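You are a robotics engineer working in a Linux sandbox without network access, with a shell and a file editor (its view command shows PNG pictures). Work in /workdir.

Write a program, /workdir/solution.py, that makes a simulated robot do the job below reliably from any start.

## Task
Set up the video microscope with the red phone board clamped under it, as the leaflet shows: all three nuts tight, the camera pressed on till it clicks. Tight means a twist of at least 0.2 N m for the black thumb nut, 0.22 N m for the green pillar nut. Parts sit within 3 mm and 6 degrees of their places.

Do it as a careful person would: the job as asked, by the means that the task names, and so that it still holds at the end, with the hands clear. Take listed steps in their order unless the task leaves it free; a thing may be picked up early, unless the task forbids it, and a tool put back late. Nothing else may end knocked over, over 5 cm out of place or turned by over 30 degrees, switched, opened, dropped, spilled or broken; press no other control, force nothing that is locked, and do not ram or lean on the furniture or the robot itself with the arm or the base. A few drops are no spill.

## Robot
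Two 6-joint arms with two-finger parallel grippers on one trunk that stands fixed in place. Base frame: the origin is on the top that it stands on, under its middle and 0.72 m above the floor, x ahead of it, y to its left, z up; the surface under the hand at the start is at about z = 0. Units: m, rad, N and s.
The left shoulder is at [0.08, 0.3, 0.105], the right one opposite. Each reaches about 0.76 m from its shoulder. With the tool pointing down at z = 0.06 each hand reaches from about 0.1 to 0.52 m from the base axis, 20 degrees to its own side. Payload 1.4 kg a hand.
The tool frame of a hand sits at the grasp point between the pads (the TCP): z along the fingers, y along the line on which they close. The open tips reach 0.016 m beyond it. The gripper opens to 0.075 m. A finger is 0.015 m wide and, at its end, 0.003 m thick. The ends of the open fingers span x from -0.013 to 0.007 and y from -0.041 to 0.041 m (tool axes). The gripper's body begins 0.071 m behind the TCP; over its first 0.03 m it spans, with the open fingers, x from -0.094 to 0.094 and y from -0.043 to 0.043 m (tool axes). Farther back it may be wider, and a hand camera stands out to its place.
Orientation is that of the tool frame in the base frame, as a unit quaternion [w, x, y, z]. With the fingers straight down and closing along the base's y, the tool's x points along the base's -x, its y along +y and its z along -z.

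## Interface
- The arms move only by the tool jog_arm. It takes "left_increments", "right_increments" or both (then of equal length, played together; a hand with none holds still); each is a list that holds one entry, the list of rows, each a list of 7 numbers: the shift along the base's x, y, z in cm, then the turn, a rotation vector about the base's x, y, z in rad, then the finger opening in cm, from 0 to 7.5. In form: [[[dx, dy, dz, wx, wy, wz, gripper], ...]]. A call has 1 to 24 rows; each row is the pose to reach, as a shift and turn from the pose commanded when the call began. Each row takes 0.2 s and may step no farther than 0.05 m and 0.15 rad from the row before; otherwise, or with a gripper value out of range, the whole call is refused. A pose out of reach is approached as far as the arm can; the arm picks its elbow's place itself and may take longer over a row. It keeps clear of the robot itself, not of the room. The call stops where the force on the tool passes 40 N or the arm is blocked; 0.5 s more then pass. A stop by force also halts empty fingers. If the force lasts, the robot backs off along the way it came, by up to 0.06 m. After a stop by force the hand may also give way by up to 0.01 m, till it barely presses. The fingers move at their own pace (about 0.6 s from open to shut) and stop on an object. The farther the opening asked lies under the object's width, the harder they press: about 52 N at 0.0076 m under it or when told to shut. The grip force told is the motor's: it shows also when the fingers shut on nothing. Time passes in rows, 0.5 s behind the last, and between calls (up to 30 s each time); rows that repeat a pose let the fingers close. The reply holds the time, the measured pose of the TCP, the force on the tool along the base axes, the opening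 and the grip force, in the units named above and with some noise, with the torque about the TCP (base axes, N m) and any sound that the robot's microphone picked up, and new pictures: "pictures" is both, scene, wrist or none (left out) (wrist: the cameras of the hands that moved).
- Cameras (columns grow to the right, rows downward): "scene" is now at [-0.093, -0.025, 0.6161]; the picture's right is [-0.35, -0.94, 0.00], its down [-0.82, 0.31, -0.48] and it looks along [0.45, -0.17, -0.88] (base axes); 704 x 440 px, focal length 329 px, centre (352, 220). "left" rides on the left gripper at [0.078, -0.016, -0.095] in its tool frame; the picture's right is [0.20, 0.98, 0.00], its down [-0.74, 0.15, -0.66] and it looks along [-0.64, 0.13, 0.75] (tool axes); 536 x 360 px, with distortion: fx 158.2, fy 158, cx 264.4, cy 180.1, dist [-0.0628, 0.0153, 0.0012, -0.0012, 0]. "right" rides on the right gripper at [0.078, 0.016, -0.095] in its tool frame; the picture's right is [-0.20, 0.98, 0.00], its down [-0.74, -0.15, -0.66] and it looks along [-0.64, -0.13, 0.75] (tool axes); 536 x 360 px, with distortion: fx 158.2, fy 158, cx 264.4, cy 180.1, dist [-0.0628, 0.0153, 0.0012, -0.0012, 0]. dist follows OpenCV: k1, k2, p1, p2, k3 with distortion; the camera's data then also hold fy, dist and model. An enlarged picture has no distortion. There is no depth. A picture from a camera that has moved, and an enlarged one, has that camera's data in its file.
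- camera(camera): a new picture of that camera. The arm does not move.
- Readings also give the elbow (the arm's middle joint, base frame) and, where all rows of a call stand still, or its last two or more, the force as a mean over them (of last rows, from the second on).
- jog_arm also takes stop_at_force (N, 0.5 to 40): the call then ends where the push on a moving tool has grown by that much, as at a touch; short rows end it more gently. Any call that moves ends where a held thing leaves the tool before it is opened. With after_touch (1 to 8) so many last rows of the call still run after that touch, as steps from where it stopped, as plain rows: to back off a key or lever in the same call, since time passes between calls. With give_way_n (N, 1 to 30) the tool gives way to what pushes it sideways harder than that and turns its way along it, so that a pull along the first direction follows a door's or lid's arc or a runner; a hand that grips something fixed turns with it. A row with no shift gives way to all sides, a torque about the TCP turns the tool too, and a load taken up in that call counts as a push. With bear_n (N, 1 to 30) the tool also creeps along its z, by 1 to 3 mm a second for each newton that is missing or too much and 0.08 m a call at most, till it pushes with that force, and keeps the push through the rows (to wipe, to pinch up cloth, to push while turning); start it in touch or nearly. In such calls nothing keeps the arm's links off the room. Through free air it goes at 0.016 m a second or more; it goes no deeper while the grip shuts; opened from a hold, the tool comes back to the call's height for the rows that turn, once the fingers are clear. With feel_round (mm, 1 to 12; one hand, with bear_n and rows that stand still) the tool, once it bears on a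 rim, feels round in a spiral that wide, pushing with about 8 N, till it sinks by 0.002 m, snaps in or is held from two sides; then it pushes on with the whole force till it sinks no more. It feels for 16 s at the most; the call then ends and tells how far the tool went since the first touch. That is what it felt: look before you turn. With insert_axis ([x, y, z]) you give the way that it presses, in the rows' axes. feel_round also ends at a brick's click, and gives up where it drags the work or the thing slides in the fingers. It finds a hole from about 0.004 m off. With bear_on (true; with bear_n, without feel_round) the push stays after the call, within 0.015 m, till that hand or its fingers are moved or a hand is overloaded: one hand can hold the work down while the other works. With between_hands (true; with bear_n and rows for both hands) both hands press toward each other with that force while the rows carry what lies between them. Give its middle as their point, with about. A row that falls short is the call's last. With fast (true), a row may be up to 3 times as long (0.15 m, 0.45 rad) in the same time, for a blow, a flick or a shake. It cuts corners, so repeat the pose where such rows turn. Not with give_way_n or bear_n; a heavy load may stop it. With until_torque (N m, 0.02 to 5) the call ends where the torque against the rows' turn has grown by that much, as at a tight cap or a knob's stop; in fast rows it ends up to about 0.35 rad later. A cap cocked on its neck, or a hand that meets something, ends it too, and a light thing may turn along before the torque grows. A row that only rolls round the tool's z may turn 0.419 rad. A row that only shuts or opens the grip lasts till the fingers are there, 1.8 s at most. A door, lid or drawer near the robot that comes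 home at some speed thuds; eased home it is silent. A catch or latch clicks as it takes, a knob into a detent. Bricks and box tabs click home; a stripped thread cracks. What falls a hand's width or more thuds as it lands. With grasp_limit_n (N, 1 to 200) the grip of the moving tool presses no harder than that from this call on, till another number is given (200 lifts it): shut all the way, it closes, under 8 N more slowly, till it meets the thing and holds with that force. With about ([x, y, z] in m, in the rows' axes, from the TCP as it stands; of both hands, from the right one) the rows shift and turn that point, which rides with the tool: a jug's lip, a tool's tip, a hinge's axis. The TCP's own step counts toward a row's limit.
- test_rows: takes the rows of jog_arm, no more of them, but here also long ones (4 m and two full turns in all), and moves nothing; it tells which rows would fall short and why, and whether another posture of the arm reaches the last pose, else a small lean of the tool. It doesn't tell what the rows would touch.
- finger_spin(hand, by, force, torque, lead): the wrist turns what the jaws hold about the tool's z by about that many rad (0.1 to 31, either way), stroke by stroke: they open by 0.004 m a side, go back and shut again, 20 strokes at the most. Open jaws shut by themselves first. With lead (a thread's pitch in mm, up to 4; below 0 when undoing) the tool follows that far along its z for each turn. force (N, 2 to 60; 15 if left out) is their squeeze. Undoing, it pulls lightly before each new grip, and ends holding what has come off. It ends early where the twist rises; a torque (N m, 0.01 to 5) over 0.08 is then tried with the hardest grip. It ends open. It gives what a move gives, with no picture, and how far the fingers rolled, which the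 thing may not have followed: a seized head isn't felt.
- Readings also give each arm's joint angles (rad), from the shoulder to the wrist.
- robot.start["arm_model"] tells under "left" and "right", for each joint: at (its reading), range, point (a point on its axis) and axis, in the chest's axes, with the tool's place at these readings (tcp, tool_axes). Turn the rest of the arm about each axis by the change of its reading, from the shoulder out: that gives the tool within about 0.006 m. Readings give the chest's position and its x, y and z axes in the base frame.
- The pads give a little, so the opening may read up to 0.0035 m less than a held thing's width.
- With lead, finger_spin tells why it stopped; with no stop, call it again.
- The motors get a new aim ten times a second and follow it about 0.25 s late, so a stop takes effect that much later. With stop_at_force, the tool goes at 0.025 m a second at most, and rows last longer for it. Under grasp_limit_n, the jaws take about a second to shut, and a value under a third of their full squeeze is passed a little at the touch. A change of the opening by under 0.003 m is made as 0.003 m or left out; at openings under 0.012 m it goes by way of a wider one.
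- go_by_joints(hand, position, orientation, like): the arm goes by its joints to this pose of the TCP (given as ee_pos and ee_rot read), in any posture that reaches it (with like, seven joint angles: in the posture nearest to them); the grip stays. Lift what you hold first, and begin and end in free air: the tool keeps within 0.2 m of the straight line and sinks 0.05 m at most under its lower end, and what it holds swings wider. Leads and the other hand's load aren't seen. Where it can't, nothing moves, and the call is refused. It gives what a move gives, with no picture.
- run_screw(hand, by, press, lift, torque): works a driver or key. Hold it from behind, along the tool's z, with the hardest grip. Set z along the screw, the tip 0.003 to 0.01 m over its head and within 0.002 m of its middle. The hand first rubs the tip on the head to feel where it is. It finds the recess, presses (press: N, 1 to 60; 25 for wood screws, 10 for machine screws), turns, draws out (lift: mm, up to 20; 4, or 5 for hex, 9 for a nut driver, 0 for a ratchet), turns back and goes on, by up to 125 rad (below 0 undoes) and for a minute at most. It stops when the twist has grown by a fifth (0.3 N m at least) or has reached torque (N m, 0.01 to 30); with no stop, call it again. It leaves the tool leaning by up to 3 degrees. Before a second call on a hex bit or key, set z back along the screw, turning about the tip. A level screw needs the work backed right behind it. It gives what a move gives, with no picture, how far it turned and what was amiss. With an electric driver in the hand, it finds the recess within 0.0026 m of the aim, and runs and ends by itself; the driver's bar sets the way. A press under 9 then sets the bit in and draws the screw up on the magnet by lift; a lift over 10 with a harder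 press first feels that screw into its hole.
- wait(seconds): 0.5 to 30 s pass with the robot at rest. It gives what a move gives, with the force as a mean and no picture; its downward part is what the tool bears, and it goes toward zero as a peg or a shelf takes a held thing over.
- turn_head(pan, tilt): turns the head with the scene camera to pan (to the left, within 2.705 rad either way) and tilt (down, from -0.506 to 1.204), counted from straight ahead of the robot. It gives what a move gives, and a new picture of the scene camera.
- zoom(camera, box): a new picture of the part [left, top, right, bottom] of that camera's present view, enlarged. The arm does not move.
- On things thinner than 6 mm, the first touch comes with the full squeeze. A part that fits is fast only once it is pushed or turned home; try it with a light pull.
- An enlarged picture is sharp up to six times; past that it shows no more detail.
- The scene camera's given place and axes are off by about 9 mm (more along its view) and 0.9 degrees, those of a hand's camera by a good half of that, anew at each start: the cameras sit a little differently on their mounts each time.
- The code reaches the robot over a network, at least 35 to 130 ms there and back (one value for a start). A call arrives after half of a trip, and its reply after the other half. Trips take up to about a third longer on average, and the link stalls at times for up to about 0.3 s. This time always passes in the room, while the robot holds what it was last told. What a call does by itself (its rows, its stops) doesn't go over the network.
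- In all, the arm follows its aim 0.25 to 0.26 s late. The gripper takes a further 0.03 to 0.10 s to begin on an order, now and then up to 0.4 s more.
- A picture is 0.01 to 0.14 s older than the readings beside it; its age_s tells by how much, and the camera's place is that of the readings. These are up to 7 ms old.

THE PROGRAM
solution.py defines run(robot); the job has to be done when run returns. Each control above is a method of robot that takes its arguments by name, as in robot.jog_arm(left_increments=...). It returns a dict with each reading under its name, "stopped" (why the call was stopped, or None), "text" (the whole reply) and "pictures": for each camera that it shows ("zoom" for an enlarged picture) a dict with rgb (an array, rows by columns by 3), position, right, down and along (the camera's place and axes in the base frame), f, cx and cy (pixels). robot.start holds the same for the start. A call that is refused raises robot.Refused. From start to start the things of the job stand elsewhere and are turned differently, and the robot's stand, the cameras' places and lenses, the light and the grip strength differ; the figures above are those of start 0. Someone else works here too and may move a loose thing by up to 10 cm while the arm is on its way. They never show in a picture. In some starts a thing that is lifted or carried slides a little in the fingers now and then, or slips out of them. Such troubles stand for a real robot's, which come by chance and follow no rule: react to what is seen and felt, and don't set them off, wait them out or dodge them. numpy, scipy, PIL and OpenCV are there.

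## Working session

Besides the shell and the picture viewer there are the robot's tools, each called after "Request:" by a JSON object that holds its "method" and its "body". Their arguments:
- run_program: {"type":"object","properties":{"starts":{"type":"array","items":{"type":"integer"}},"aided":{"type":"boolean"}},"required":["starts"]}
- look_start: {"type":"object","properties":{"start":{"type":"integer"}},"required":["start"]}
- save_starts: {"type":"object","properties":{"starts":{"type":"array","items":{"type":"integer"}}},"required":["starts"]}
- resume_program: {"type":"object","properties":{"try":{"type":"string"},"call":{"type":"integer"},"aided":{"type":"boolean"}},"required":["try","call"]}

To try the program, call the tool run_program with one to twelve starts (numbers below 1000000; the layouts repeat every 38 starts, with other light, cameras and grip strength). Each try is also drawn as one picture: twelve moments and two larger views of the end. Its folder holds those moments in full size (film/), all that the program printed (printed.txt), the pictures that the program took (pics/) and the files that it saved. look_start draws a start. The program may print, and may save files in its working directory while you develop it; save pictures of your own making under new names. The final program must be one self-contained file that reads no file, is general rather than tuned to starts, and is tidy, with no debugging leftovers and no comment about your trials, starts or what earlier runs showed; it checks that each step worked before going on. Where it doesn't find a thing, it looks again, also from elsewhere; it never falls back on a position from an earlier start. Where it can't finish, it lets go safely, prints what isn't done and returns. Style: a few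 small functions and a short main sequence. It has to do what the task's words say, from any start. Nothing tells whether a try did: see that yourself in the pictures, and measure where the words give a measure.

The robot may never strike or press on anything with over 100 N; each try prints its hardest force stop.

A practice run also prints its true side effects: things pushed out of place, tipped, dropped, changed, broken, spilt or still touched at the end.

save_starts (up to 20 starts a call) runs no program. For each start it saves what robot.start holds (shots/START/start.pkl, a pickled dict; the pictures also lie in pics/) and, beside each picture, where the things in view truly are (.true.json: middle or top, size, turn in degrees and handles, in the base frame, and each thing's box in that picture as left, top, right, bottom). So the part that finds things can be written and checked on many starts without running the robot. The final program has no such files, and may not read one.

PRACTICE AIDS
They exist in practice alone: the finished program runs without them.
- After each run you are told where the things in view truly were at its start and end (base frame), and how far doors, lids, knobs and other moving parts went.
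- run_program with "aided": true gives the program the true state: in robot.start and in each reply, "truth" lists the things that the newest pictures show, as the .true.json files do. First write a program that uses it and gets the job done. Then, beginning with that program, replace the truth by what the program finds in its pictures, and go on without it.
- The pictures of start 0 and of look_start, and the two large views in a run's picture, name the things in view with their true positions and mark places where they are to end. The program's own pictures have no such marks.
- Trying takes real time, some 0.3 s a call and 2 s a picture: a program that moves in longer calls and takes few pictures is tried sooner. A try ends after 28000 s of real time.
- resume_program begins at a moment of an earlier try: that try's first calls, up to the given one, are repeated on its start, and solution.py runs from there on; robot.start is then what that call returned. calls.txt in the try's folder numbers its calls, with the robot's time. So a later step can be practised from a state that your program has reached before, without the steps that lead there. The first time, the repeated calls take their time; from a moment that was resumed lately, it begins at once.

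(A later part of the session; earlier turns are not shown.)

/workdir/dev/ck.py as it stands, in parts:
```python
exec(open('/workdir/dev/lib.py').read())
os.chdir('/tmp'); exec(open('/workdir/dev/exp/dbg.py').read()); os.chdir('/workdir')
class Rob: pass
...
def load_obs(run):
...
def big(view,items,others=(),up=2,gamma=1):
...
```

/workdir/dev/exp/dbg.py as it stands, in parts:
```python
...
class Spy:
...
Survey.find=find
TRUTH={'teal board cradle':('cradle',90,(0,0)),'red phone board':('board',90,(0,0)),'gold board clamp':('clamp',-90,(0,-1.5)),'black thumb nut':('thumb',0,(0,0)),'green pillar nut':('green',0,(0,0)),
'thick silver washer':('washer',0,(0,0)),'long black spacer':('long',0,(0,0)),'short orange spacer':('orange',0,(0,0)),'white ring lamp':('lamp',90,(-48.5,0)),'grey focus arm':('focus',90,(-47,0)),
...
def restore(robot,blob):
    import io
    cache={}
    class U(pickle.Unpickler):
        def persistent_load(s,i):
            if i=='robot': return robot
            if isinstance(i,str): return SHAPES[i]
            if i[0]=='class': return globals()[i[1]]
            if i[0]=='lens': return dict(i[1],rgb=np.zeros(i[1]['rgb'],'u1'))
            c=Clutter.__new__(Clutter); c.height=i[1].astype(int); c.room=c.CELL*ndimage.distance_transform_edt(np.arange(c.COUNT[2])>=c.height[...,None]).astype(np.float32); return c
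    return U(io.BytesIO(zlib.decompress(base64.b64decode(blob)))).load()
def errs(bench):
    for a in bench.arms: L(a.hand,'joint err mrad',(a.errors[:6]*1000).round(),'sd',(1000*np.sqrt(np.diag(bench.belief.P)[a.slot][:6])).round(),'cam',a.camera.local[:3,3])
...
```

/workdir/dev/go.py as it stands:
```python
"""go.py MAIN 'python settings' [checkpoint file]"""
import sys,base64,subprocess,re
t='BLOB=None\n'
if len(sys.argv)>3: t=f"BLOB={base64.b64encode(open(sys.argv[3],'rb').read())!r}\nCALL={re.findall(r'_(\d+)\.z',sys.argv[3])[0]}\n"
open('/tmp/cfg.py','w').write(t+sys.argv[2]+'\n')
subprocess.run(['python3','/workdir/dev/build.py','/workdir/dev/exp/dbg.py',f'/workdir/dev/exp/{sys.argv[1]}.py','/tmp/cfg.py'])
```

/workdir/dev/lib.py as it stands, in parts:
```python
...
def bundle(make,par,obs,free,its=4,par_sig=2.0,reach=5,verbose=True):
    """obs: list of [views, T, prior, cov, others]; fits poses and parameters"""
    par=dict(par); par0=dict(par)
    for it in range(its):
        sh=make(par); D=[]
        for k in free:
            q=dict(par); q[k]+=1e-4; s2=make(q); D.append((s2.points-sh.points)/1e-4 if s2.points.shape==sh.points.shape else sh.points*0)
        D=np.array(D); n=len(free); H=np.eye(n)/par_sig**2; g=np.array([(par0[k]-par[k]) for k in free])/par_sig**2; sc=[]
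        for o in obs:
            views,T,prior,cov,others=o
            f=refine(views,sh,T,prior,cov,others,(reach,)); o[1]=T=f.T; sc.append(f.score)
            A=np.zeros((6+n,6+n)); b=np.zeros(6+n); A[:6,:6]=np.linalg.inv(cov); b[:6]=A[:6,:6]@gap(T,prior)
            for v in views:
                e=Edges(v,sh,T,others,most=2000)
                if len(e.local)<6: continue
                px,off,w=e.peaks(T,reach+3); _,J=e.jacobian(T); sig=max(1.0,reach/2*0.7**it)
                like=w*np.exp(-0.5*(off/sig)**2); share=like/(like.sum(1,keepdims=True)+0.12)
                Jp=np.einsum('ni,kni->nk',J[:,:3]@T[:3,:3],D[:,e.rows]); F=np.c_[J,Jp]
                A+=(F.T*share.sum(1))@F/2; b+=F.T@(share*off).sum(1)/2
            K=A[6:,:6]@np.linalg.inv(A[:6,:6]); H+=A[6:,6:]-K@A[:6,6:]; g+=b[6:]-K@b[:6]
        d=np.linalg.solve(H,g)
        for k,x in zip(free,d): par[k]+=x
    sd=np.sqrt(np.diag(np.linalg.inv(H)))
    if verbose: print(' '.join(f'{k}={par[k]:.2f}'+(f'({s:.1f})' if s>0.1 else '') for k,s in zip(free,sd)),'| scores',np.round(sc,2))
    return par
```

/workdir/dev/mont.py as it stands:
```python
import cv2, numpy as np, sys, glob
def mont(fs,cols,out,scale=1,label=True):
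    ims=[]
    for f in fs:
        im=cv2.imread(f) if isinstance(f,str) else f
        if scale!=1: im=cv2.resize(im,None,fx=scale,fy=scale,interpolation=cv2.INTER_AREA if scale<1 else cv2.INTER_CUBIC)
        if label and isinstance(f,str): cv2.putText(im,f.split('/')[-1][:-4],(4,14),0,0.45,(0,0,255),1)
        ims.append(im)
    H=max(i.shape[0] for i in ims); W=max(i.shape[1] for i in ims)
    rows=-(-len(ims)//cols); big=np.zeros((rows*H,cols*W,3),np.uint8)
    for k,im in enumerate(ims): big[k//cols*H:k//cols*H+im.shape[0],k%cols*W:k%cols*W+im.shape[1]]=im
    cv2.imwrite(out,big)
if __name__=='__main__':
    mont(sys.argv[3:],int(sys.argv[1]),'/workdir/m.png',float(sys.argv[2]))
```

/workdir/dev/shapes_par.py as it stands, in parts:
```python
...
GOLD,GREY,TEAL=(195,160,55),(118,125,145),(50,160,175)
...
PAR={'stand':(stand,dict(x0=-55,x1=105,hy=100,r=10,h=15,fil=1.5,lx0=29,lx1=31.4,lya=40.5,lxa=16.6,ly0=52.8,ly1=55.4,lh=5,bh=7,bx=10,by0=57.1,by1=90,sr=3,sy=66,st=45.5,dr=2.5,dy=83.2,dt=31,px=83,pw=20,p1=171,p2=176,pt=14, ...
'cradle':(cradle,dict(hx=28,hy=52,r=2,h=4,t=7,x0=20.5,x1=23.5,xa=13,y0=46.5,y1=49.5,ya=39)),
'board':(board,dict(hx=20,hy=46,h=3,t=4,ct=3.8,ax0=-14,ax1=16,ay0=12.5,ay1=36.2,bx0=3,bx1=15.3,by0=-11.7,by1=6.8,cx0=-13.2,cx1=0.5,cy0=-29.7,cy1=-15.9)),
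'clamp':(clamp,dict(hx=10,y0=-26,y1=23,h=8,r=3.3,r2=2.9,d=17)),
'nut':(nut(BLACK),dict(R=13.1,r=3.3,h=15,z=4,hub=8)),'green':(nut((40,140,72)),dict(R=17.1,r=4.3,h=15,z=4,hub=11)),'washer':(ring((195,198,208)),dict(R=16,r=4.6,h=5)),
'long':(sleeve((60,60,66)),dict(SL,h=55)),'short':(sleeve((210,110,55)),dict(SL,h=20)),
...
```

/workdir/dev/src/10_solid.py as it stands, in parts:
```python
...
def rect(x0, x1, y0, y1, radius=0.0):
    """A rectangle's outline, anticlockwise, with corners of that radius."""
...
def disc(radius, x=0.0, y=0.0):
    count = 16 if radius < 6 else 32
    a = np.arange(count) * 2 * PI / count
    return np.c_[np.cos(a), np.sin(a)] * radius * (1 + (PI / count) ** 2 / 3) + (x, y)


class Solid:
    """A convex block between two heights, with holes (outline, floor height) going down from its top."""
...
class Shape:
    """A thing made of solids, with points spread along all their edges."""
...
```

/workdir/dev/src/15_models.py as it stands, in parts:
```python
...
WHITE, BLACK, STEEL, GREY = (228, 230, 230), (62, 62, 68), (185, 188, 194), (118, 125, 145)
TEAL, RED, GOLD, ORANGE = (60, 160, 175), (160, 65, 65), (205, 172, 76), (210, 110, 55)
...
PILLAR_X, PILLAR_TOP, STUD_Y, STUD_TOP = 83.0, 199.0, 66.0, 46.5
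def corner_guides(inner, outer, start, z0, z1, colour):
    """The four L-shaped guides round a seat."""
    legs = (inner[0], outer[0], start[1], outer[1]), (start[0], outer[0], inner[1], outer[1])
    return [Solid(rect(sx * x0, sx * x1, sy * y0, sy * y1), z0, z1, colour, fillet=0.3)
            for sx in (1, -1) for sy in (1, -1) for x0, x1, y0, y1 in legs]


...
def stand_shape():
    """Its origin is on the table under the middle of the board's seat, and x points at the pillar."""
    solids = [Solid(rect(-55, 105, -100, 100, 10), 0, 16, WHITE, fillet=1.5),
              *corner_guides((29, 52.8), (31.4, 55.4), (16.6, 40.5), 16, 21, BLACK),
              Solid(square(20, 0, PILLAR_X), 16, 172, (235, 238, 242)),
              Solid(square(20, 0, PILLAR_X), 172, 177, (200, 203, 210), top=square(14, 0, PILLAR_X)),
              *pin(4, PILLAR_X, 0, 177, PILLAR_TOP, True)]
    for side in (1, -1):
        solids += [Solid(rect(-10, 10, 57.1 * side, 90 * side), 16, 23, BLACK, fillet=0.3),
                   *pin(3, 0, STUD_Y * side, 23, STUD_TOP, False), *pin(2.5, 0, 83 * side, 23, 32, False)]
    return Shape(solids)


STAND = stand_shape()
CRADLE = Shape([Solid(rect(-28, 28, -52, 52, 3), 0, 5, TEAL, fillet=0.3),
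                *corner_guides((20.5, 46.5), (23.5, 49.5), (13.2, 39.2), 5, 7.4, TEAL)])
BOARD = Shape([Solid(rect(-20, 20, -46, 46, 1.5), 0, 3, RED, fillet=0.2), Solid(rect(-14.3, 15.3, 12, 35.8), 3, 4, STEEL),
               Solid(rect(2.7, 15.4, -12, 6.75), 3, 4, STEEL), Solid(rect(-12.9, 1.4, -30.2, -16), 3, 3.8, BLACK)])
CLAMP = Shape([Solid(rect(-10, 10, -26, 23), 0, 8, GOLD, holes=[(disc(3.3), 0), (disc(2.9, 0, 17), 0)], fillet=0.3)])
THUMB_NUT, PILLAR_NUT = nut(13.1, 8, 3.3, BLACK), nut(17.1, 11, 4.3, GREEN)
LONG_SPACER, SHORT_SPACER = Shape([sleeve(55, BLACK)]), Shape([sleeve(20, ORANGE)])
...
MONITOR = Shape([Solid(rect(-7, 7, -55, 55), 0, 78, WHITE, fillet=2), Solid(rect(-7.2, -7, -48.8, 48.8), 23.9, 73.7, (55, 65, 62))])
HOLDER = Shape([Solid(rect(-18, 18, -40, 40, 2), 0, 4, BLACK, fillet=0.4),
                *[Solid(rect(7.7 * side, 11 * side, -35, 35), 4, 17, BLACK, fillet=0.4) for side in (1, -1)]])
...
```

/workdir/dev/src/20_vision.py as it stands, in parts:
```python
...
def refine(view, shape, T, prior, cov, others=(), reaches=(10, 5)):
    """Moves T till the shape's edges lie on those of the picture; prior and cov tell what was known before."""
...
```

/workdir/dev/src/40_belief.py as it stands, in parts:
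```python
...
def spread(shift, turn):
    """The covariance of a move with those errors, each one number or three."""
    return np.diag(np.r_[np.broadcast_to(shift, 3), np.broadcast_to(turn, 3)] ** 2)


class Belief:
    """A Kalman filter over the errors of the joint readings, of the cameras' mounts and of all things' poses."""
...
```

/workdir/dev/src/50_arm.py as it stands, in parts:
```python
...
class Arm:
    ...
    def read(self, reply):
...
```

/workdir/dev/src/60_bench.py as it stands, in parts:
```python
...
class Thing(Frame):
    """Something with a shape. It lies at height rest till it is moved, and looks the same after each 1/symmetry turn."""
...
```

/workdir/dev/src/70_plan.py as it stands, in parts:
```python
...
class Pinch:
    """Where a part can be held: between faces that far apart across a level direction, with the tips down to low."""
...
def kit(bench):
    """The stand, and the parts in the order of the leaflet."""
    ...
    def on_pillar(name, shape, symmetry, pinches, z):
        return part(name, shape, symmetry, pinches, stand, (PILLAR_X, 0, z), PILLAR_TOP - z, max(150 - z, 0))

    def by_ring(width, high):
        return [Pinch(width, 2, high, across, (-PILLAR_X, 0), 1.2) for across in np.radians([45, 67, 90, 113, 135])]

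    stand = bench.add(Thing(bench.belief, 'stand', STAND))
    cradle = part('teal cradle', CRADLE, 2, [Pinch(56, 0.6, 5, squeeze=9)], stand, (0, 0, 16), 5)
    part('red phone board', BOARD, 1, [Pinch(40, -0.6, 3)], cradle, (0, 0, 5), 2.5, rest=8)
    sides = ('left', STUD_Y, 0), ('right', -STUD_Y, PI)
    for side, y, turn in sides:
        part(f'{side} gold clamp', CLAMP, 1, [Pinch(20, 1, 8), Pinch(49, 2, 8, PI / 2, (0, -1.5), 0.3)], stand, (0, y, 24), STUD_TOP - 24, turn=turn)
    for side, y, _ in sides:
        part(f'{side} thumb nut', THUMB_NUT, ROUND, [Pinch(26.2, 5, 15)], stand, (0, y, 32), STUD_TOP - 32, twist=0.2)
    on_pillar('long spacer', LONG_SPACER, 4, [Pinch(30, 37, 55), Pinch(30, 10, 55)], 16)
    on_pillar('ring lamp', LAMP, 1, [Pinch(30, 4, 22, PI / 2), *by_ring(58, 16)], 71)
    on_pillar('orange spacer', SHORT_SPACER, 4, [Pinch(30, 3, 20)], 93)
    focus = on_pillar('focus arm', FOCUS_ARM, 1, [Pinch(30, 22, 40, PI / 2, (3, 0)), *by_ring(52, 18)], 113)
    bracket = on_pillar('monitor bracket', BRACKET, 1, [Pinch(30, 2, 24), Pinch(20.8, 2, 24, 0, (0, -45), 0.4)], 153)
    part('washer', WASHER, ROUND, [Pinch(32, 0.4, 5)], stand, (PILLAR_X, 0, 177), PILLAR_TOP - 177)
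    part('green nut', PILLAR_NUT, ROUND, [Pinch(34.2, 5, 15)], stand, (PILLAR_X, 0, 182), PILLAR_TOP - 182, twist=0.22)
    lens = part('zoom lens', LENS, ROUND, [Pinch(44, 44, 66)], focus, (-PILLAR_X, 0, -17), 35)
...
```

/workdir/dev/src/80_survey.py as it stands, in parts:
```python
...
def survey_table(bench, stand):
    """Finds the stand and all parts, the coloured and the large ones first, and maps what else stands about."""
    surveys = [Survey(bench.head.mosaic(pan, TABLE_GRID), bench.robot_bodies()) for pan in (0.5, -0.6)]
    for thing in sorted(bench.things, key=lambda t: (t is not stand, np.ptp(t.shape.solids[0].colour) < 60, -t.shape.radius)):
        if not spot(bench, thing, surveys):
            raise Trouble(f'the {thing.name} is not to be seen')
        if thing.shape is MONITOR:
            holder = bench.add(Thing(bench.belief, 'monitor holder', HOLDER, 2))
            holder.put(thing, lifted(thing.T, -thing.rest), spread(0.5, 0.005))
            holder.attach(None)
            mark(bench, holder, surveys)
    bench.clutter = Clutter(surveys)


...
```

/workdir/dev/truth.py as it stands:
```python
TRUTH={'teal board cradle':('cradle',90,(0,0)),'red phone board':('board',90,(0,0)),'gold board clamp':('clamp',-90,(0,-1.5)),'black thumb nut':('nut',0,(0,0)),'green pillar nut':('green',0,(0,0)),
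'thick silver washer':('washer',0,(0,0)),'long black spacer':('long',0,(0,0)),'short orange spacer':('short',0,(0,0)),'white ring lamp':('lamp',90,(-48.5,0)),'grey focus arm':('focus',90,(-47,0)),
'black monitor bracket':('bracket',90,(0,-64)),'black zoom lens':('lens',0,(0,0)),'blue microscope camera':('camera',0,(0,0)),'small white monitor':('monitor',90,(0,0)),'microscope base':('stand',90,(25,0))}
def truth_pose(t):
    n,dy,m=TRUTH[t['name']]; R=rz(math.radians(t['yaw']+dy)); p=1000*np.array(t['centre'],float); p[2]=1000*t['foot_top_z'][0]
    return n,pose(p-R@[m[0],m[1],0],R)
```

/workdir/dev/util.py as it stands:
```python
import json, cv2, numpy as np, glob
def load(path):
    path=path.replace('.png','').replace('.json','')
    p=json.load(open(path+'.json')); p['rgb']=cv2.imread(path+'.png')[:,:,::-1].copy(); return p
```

```bash
cd /workdir && python3 - <<'EOF'
p='/workdir/dev/lib.py'; s=open(p).read()
s=s.replace("f=refine(views,sh,T,prior,cov,others,(reach,))","f=refine(views[0],sh,T,prior,cov,others,(reach,))")
open(p,'w').write(s)
p='/workdir/dev/exp/dbg.py'; s=open(p).read()
s=s.replace("    return U(io.BytesIO(zlib.decompress(base64.b64decode(blob)))).load()\n","""    bench,stand,parts=U(io.BytesIO(zlib.decompress(base64.b64decode(blob)))).load()
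    class B:
        belief=Belief(); things=[]
        def add(s,t): s.things.append(t); return t
    for p,n in zip(parts,kit(B())[1]):
        host=p.seat.host; p.pinches=n.pinches; p.seat=replace(n.seat,host=host)
        for k,v in n.__dict__.items(): p.__dict__.setdefault(k,v)
    return bench,stand,parts
""")
open(p,'w').write(s)
EOF
cat > dev/t_refit.py <<'EOF'
exec(open('/workdir/dev/ck.py').read()); exec(open('/workdir/dev/shapes_par.py').read())
def refit(runs,shape,make,par,free,keep=lambda o:True,most=40,its=5):
    O=[o for r in runs for o in load_obs(r) if o['shape']==shape and keep(o)]; O=O[::len(O)//most+1]
    obs=[[[o['view']],o['T'],o['T'],spread(2,.02),o['others']] for o in O]; print(shape,len(obs),end=': ')
    par=bundle(make,par,obs,free,its=its,verbose=False); print(' '.join(f'{k}={par[k]:.2f}' for k in free)); return par,obs
EOF
cat > /tmp/t.py <<'EOF'
exec(open('/workdir/dev/t_refit.py').read())
R=['runs/020_start0','runs/021_start0']
make,par=PAR['stand']; par=dict(par,h=16,st=46.5,dt=32,p1=172,p2=177,top=199)
refit(R,'STAND',make,par,[k for k in par if k not in('fil','hy','h')])
make,par=PAR['board']; print(par); par=dict(hx=20,hy=46,h=1.6,t=3,ct=2.6,ax0=-14.3,ax1=15.3,ay0=12,ay1=35.8,bx0=2.7,bx1=15.4,by0=-12,by1=6.75,cx0=-12.9,cx1=1.4,cy0=-30.2,cy1=-16)
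refit(R,'BOARD',make,par,[k for k in par if k not in('hy',)])
make,par=PAR['clamp']; par=dict(hx=10,y0=-26,y1=23,h=8,r=3.3,r2=2.9,d=17); refit(R,'CLAMP',make,par,['hx','y0','h','r','r2','d'])
def cradle(p):
    S=[Solid(rect(-p['hx'],p['hx'],-p['hy'],p['hy'],p['r']),0,p['h'],TEAL,fillet=0.3)]
    for sx in (1,-1):
        for sy in (1,-1):
            S+=[Solid(rect(sx*p['x0'],sx*p['x1'],sy*p['ya'],sy*p['yb']),p['h'],p['t'],TEAL,fillet=0.2),Solid(rect(sx*p['xa'],sx*p['xb'],sy*p['y0'],sy*p['y1']),p['h'],p['t'],TEAL,fillet=0.2)]
    return Shape(S)
par=dict(hx=28,hy=52,r=3,h=5,t=7.2,x0=20.5,x1=23.5,ya=37,yb=45,xa=13.2,xb=23.5,y0=46.5,y1=49.5)
par,obs=refit(R,'CRADLE',cradle,par,[k for k in par if k!='hy'],lambda o:o['T'][2,3]<19.5 and o['n']>0)
mont([big(o[0][0],[(cradle(par),o[1])],o[4],up=1.5) for o in obs[:4]],2,'m.png')
EOF
python3 /tmp/t.py
```

```text
Traceback (most recent call last):
  File "/tmp/t.py", line 4, in <module>
    refit(R,'STAND',make,par,[k for k in par if k not in('fil','hy','h')])
    ~~~~~^^^^^^^^^^^^^^^^^^^^^^^^^^^^^^^^^^^^^^^^^^^^^^^^^^^^^^^^^^^^^^^^^
  File "<string>", line 3, in refit
  File "<string>", line 12, in load_obs
  File "<string>", line 81, in fingers
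TypeError: 'int' object is not subscriptable
```

```bash
cd /workdir && sed -i "1s/.*/exec(open('\/workdir\/dev\/ck.py').read()); _f=fingers; exec(open('\/workdir\/dev\/shapes_par.py').read()); fingers=_f/" dev/t_refit.py && python3 /tmp/t.py
```

```text
STAND 31: x0=-55.23 x1=105.19 r=9.77 lx0=29.36 lx1=31.57 lya=40.47 lxa=16.53 ly0=52.74 ly1=55.55 lh=4.50 bh=6.59 bx=9.92 by0=57.16 by1=90.11 sr=2.69 sy=66.11 st=46.67 dr=1.34 dy=83.31 dt=31.32 px=82.95 pw=20.10 p1=172.28 p2=176.60 pt=14.24 tr=3.62 top=199.01
{'hx': 20, 'hy': 46, 'h': 3, 't': 4, 'ct': 3.8, 'ax0': -14, 'ax1': 16, 'ay0': 12.5, 'ay1': 36.2, 'bx0': 3, 'bx1': 15.3, 'by0': -11.7, 'by1': 6.8, 'cx0': -13.2, 'cx1': 0.5, 'cy0': -29.7, 'cy1': -15.9}
BOARD 34: hx=19.75 h=1.75 t=2.50 ct=1.78 ax0=-14.35 ax1=15.14 ay0=11.72 ay1=35.51 bx0=2.51 bx1=15.23 by0=-12.30 by1=6.59 cx0=-12.83 cx1=1.36 cy0=-30.44 cy1=-15.92
CLAMP 32: hx=9.94 y0=-25.11 h=8.02 r=3.57 r2=2.91 d=16.32
CRADLE 34: hx=28.05 r=3.00 h=4.88 t=6.96 x0=20.21 x1=23.39 ya=39.18 yb=45.44 xa=13.28 xb=23.41 y0=46.06 y1=49.41
```

```bash
cd /workdir && cat > /tmp/t.py <<'EOF'
exec(open('/workdir/dev/t_refit.py').read())
R=['runs/020_start0','runs/021_start0']
make,par=PAR['clamp']; par=dict(hx=10,y0=-25.4,y1=23.4,h=8,r=3.5,r2=2.9,d=17); par,obs=refit(R,'CLAMP',make,par,['y0','y1','h','r','r2','d'])
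mont([big(o[0][0],[(make(par),o[1])],o[4],up=1.3,gamma=.8) for o in [obs[k] for k in (0,2,6,7)]],2,'m.png')
EOF
python3 /tmp/t.py
```

```text
CLAMP 32: y0=-25.02 y1=23.86 h=7.99 r=3.59 r2=2.95 d=16.98
```

View /workdir/m.png

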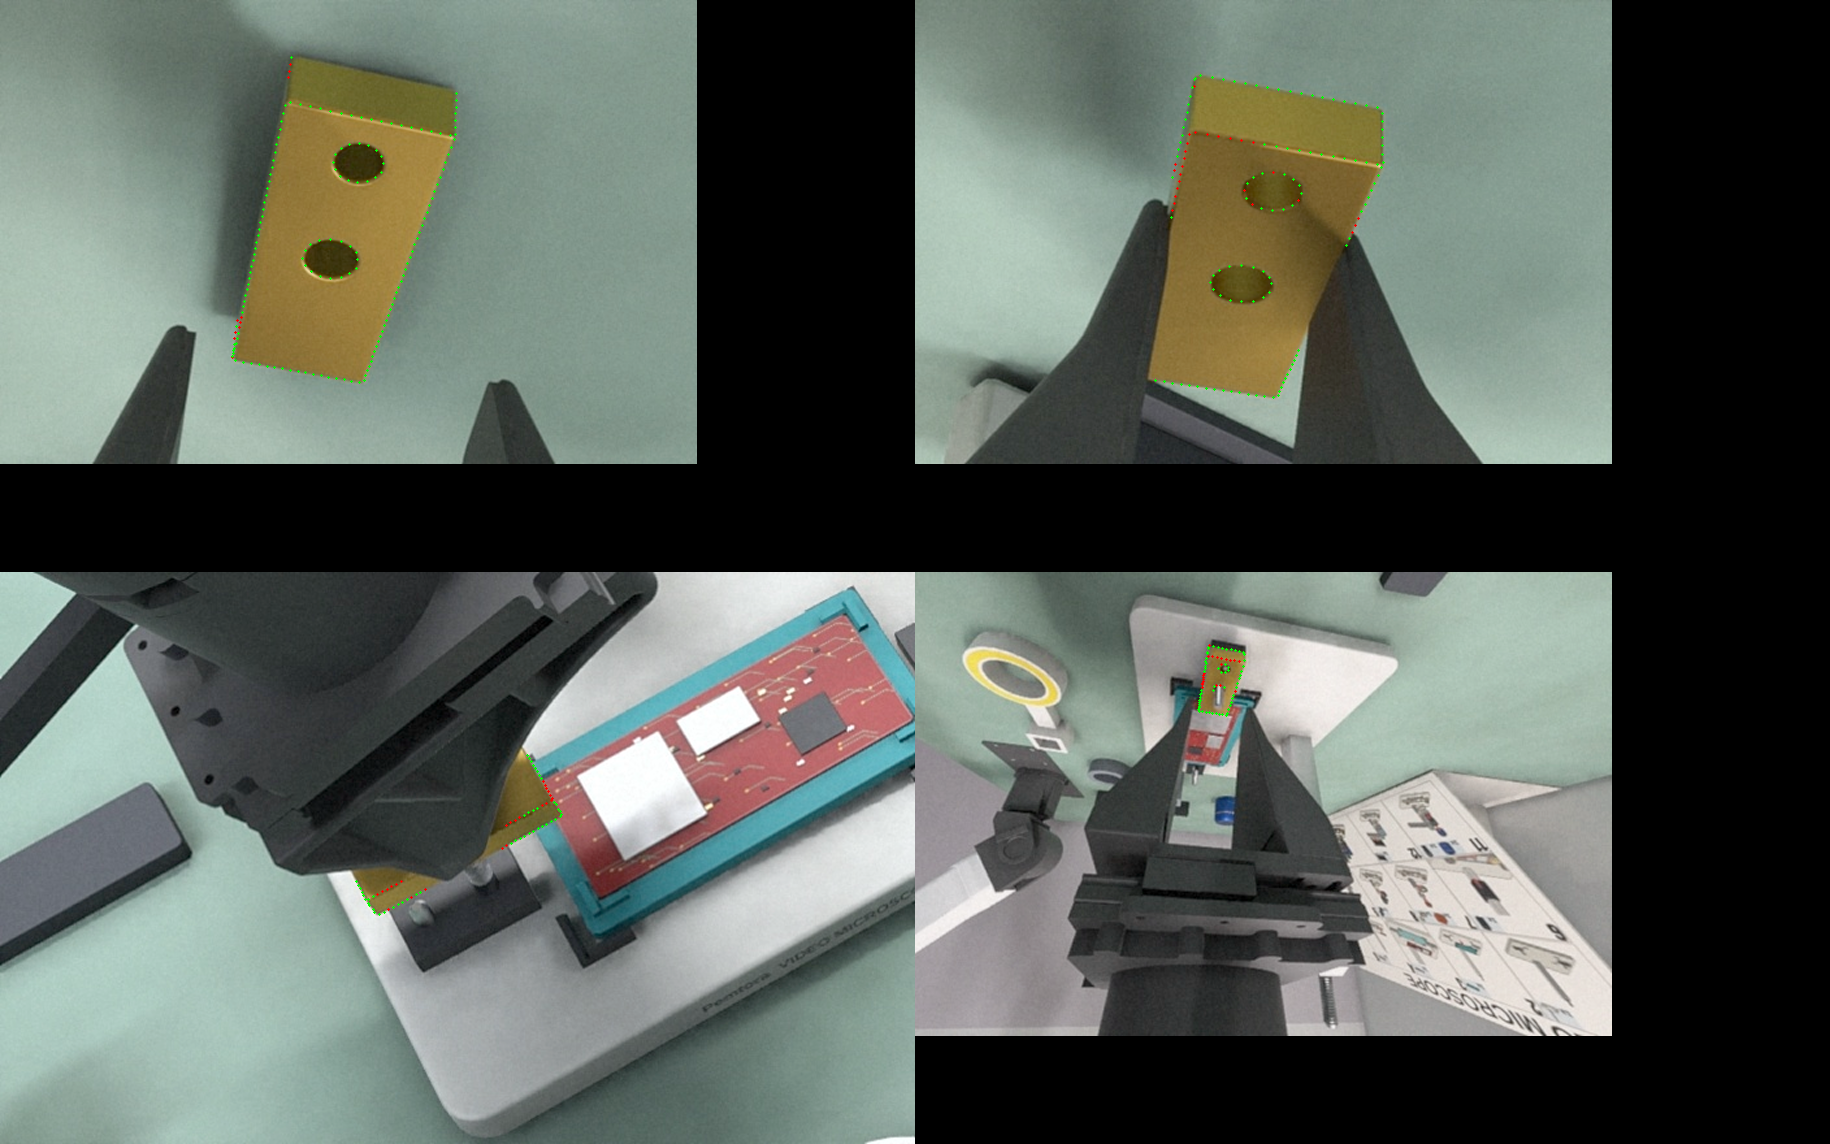

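```bash
cd /workdir && python3 - <<'EOF'
p='/workdir/dev/src/15_models.py'; s=open(p).read()
a=s.index("CRADLE = Shape"); b=s.index("THUMB_NUT, PILLAR_NUT")
s=s[:a]+'''CRADLE = Shape([Solid(rect(-28, 28, -52, 52, 3), 0, 5, TEAL, fillet=0.3),
                *corner_guides((20.25, 46.2), (23.4, 49.4), (13.3, 39.2), 5, 7, TEAL)])
BOARD = Shape([Solid(rect(-19.9, 19.9, -46, 46, 1.5), 0, 1.7, RED, fillet=0.2), Solid(rect(-14.3, 15.1, 11.7, 35.5), 1.7, 2.6, STEEL),
               Solid(rect(2.5, 15.2, -12.3, 6.6), 1.7, 2.6, STEEL), Solid(rect(-12.8, 1.4, -30.4, -15.9), 1.7, 2.2, BLACK)])
CLAMP = Shape([Solid(rect(-10, 10, -25, 24), 0, 8, GOLD, holes=[(disc(3.6), 0), (disc(3, 0, 17), 0)], fillet=0.3)])
'''+s[b:]
s=s.replace("(29, 52.8), (31.4, 55.4), (16.6, 40.5), 16, 21, BLACK","(29.2, 52.7), (31.5, 55.5), (16.5, 40.5), 16, 20.6, BLACK")
s=s.replace("90 * side), 16, 23, BLACK","90 * side), 16, 22.6, BLACK").replace("side, 23, STUD_TOP","side, 22.6, STUD_TOP").replace("83 * side, 23, 32","83 * side, 22.6, 31.5")
s=s.replace("HOLDER = Shape","BLOCK = Shape([Solid(rect(-13, 13, -42, 42, 3), 0, 8, BLACK, fillet=0.5)])\nHOLDER = Shape")
open(p,'w').write(s)
p='/workdir/dev/src/70_plan.py'; s=open(p).read()
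s=s.replace("(0, y, 24), STUD_TOP - 24","(0, y, 22.6), STUD_TOP - 22.6").replace("(0, y, 32), STUD_TOP - 32","(0, y, 30.6), STUD_TOP - 30.6").replace("Pinch(40, -0.6, 3)","Pinch(40, -1.0, 1.7)").replace("(0, 0, 5), 2.5, rest=8","(0, 0, 5), 2, rest=8")
s=s.replace("PI / 2, (0, -1.5), 0.3","PI / 2, (0, -0.5), 0.3")
open(p,'w').write(s)
p='/workdir/dev/src/80_survey.py'; s=open(p).read()
s=s.replace("""        if thing.shape is MONITOR:
            holder = bench.add(Thing(bench.belief, 'monitor holder', HOLDER, 2))
""","""        if thing.rest:
            holder = bench.add(Thing(bench.belief, 'holder', HOLDER if thing.shape is MONITOR else BLOCK, 2))
""")
open(p,'w').write(s)
EOF
sed -i "s/'gold board clamp':('clamp',-90,(0,-1.5))/'gold board clamp':('clamp',-90,(0,-0.5))/" dev/exp/dbg.py dev/truth.py
python3 dev/go.py main1 'TODO=range(5); STROKES=12'
```

```text
1648 lines
```

Request:
{"method": "run_program", "body": {"starts": [0], "aided": true}}

```text
start 0: the program ran to its end; ended at 205 s after 110 calls; force stops 0; side effects: mi board is still touched; picture: runs/022_start0/film.png
truly, at the start (base frame, m): teal board cradle middle [0.459, -0.101, 0.004], turned -153.0 degrees; red phone board middle [0.354, 0.078, 0.01], turned -87.0 degrees; gold board clamp middle [0.449, 0.059, 0.004], turned -140.0 degrees; gold board clamp middle [0.407, 0.166, 0.004], turned -5.0 degrees; long black spacer middle [0.272, 0.127, 0.028], turned 99.0 degrees; short orange spacer middle [0.06, 0.132, 0.01], turned -96.0 degrees; white ring lamp middle [0.134, -0.095, 0.011], turned 176.0 degrees; grey focus arm middle [0.205, -0.234, 0.02], turned -90.0 degrees; black zoom lens middle [0.475, -0.346, 0.043], turned -148.0 degrees; black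 monitor bracket middle [0.207, -0.359, 0.012], turned -4.0 degrees; thick silver washer middle [0.421, -0.223, 0.003], turned 121.0 degrees; small white monitor middle [0.532, 0.14, 0.043], turned -81.0 degrees; black thumb nut middle [0.202, 0.078, 0.008], turned -40.0 degrees; black thumb nut middle [0.11, 0.125, 0.008], turned 57.0 degrees; blue microscope camera middle [0.35, -0.321, 0.02], turned -67.0 degrees; red thumb nut middle [0.39, 0.345, 0.008], turned -90.0 degrees
truly, at the end (base frame, m): teal board cradle middle [0.277, -0.085, 0.02], turned -90.0 degrees; red phone board middle [0.279, -0.089, 0.024], turned -90.0 degrees; gold board clamp middle [0.449, 0.059, 0.004], turned -140.0 degrees; gold board clamp middle [0.407, 0.166, 0.004], turned -5.0 degrees; long black spacer middle [0.272, 0.127, 0.028], turned 99.0 degrees; short orange spacer middle [0.06, 0.132, 0.01], turned -96.0 degrees; white ring lamp middle [0.134, -0.095, 0.011], turned 176.0 degrees; grey focus arm middle [0.205, -0.234, 0.02], turned -90.0 degrees; black zoom lens middle [0.475, -0.346, 0.043], turned -148.0 degrees; black monitor bracket middle [0.207, -0.359, 0.012], turned -4.0 degrees; thick silver washer middle [0.421, -0.223, 0.003], turned 121.0 degrees; small white monitor middle [0.532, 0.14, 0.043], turned -81.0 degrees; black thumb nut middle [0.202, 0.078, 0.008], turned -40.0 degrees; black thumb nut middle [0.11, 0.125, 0.008], turned 57.0 degrees; blue microscope camera middle [0.35, -0.321, 0.02], turned -67.0 degrees; green pillar nut middle [0.217, -0.459, 0.008], turned 144.0 degrees
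un
    save(str(k),(bench,stand,parts)); fit_part(bench,part)
                                      ~~~~~~~~^^^^^^^^^^^^
  File "solution.py", line 1635, in fit_part
    try: deliver(bench,part,plan,seat)
         ~~~~~~~^^^^^^^^^^^^^^^^^^^^^^
  File "solution.py", line 1467, in deliver
    raise Trouble(f'the {part.name} does not go down')
<run_path>.Trouble: the red phone board does not go down
```

```bash
cd /workdir && awk '/=====/{f=1} f' runs/022_start0/dbg.txt | grep -v -e ': ok sc' -e CHECKP -e settle -e 'grip (..,' | cut -c1-160 | head -90
```

```text
[54 96s] ===== teal cradle right pinch 0 tilt 10 drop 0 sweep 0 cost 1.5
[61 114s]   grip (0, 9) width 55.0 squeeze 5.3
[63 116s] in hand (0.3 -0.0 1.5 | -0.1 -0.3 0.0)
[76 141s]     lower: part-goal (0.1 0.0 0.1 | 0.1 0.1 0.0) aim-tool (-0.2 0.0 -2.5 | -0.0 -0.1 -0.0) F [0.5 1.1 2.2] 8 rows
[76 141s] in hand (0.5 0.0 1.2 | -0.5 -0.2 0.0)
[81 144s] RESULT teal cradle True (0.2 -0.2 0.4 | -0.1 0.0 -0.0)
[82 144s] TRUE [0.277, -0.085, 0.02] [0.016, 0.023] -90.0
[82 144s] ===== red phone board left pinch 0 tilt 10 drop 0 sweep 0 cost 1.1
[91 166s]   grip (0, 200) width 38.7 squeeze 52.0
[93 167s] in hand (-0.1 -0.2 -0.1 | -0.3 0.4 0.1)
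[105 187s]     lower: part-goal (-0.0 -1.3 1.4 | -0.3 -0.3 0.2) aim-tool (-0.2 1.5 -4.6 | 0.4 0.4 -0.3) F [-1.4  0.6  1.8] 7 rows
[106 188s]     lower: part-goal (-0.0 -0.5 1.2 | -0.3 -0.2 -0.0) aim-tool (-0.0 0.4 -4.3 | 0.3 0.2 -0.0) F [-1.2  1.5 -0.4] 2 rows
[107 192s]     lower: part-goal (0.4 -1.9 1.4 | -0.4 -0.1 -0.0) aim-tool (-0.4 1.8 -4.5 | 0.4 0.1 0.0) F [-1.4  3.3 -1.4] 18 rows
[108 196s]     lower: part-goal (0.9 -4.1 2.2 | -0.9 -0.7 -0.2) aim-tool (-0.8 3.9 -5.2 | 1.0 0.7 0.2) F [ 1.8 -3.4  1.8] 18 rows
[109 201s]     lower: part-goal (1.0 -2.9 1.8 | -0.9 -0.6 0.1) aim-tool (-0.9 2.7 -4.6 | 0.9 0.6 -0.2) F [ 0.4 -1.9  1.3] 18 rows
[110 205s]     lower: part-goal (0.6 -3.5 1.5 | -1.0 -0.3 -0.1) aim-tool (-0.5 3.2 -4.5 | 1.0 0.3 0.1) F [-0.4 -1.8  0.5] 18 rows
[110 205s] Traceback (most recent call last):
  File "solution.py", line 1607, in run
    save(str(k),(bench,stand,parts)); fit_part(bench,part)
                                      ~~~~~~~~^^^^^^^^^^^^
  File "solution.py", line 1635, in fit_part
    try: deliver(bench,part,plan,seat)
         ~~~~~~~^^^^^^^^^^^^^^^^^^^^^^
  File "solution.py", line 1467, in deliver
    raise Trouble(f'the {part.name} does not go down')
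<run_path>.Trouble: the red phone board does not go down
```

```bash
cd /workdir && wc -l dev/src/* dev/exp/dbg.py dev/exp/main1.py && ls runs | tail -5
```

```text
   96 dev/src/00_base.py
  116 dev/src/10_solid.py
  114 dev/src/15_models.py
  163 dev/src/20_vision.py
  110 dev/src/25_search.py
   49 dev/src/30_kin.py
   87 dev/src/40_belief.py
  213 dev/src/50_arm.py
  194 dev/src/60_bench.py
  155 dev/src/70_plan.py
   86 dev/src/80_survey.py
   92 dev/src/85_skills.py
  103 dev/exp/dbg.py
   61 dev/exp/main1.py
 1639 total
018_start0
019_start0
020_start0
021_start0
022_start0
```

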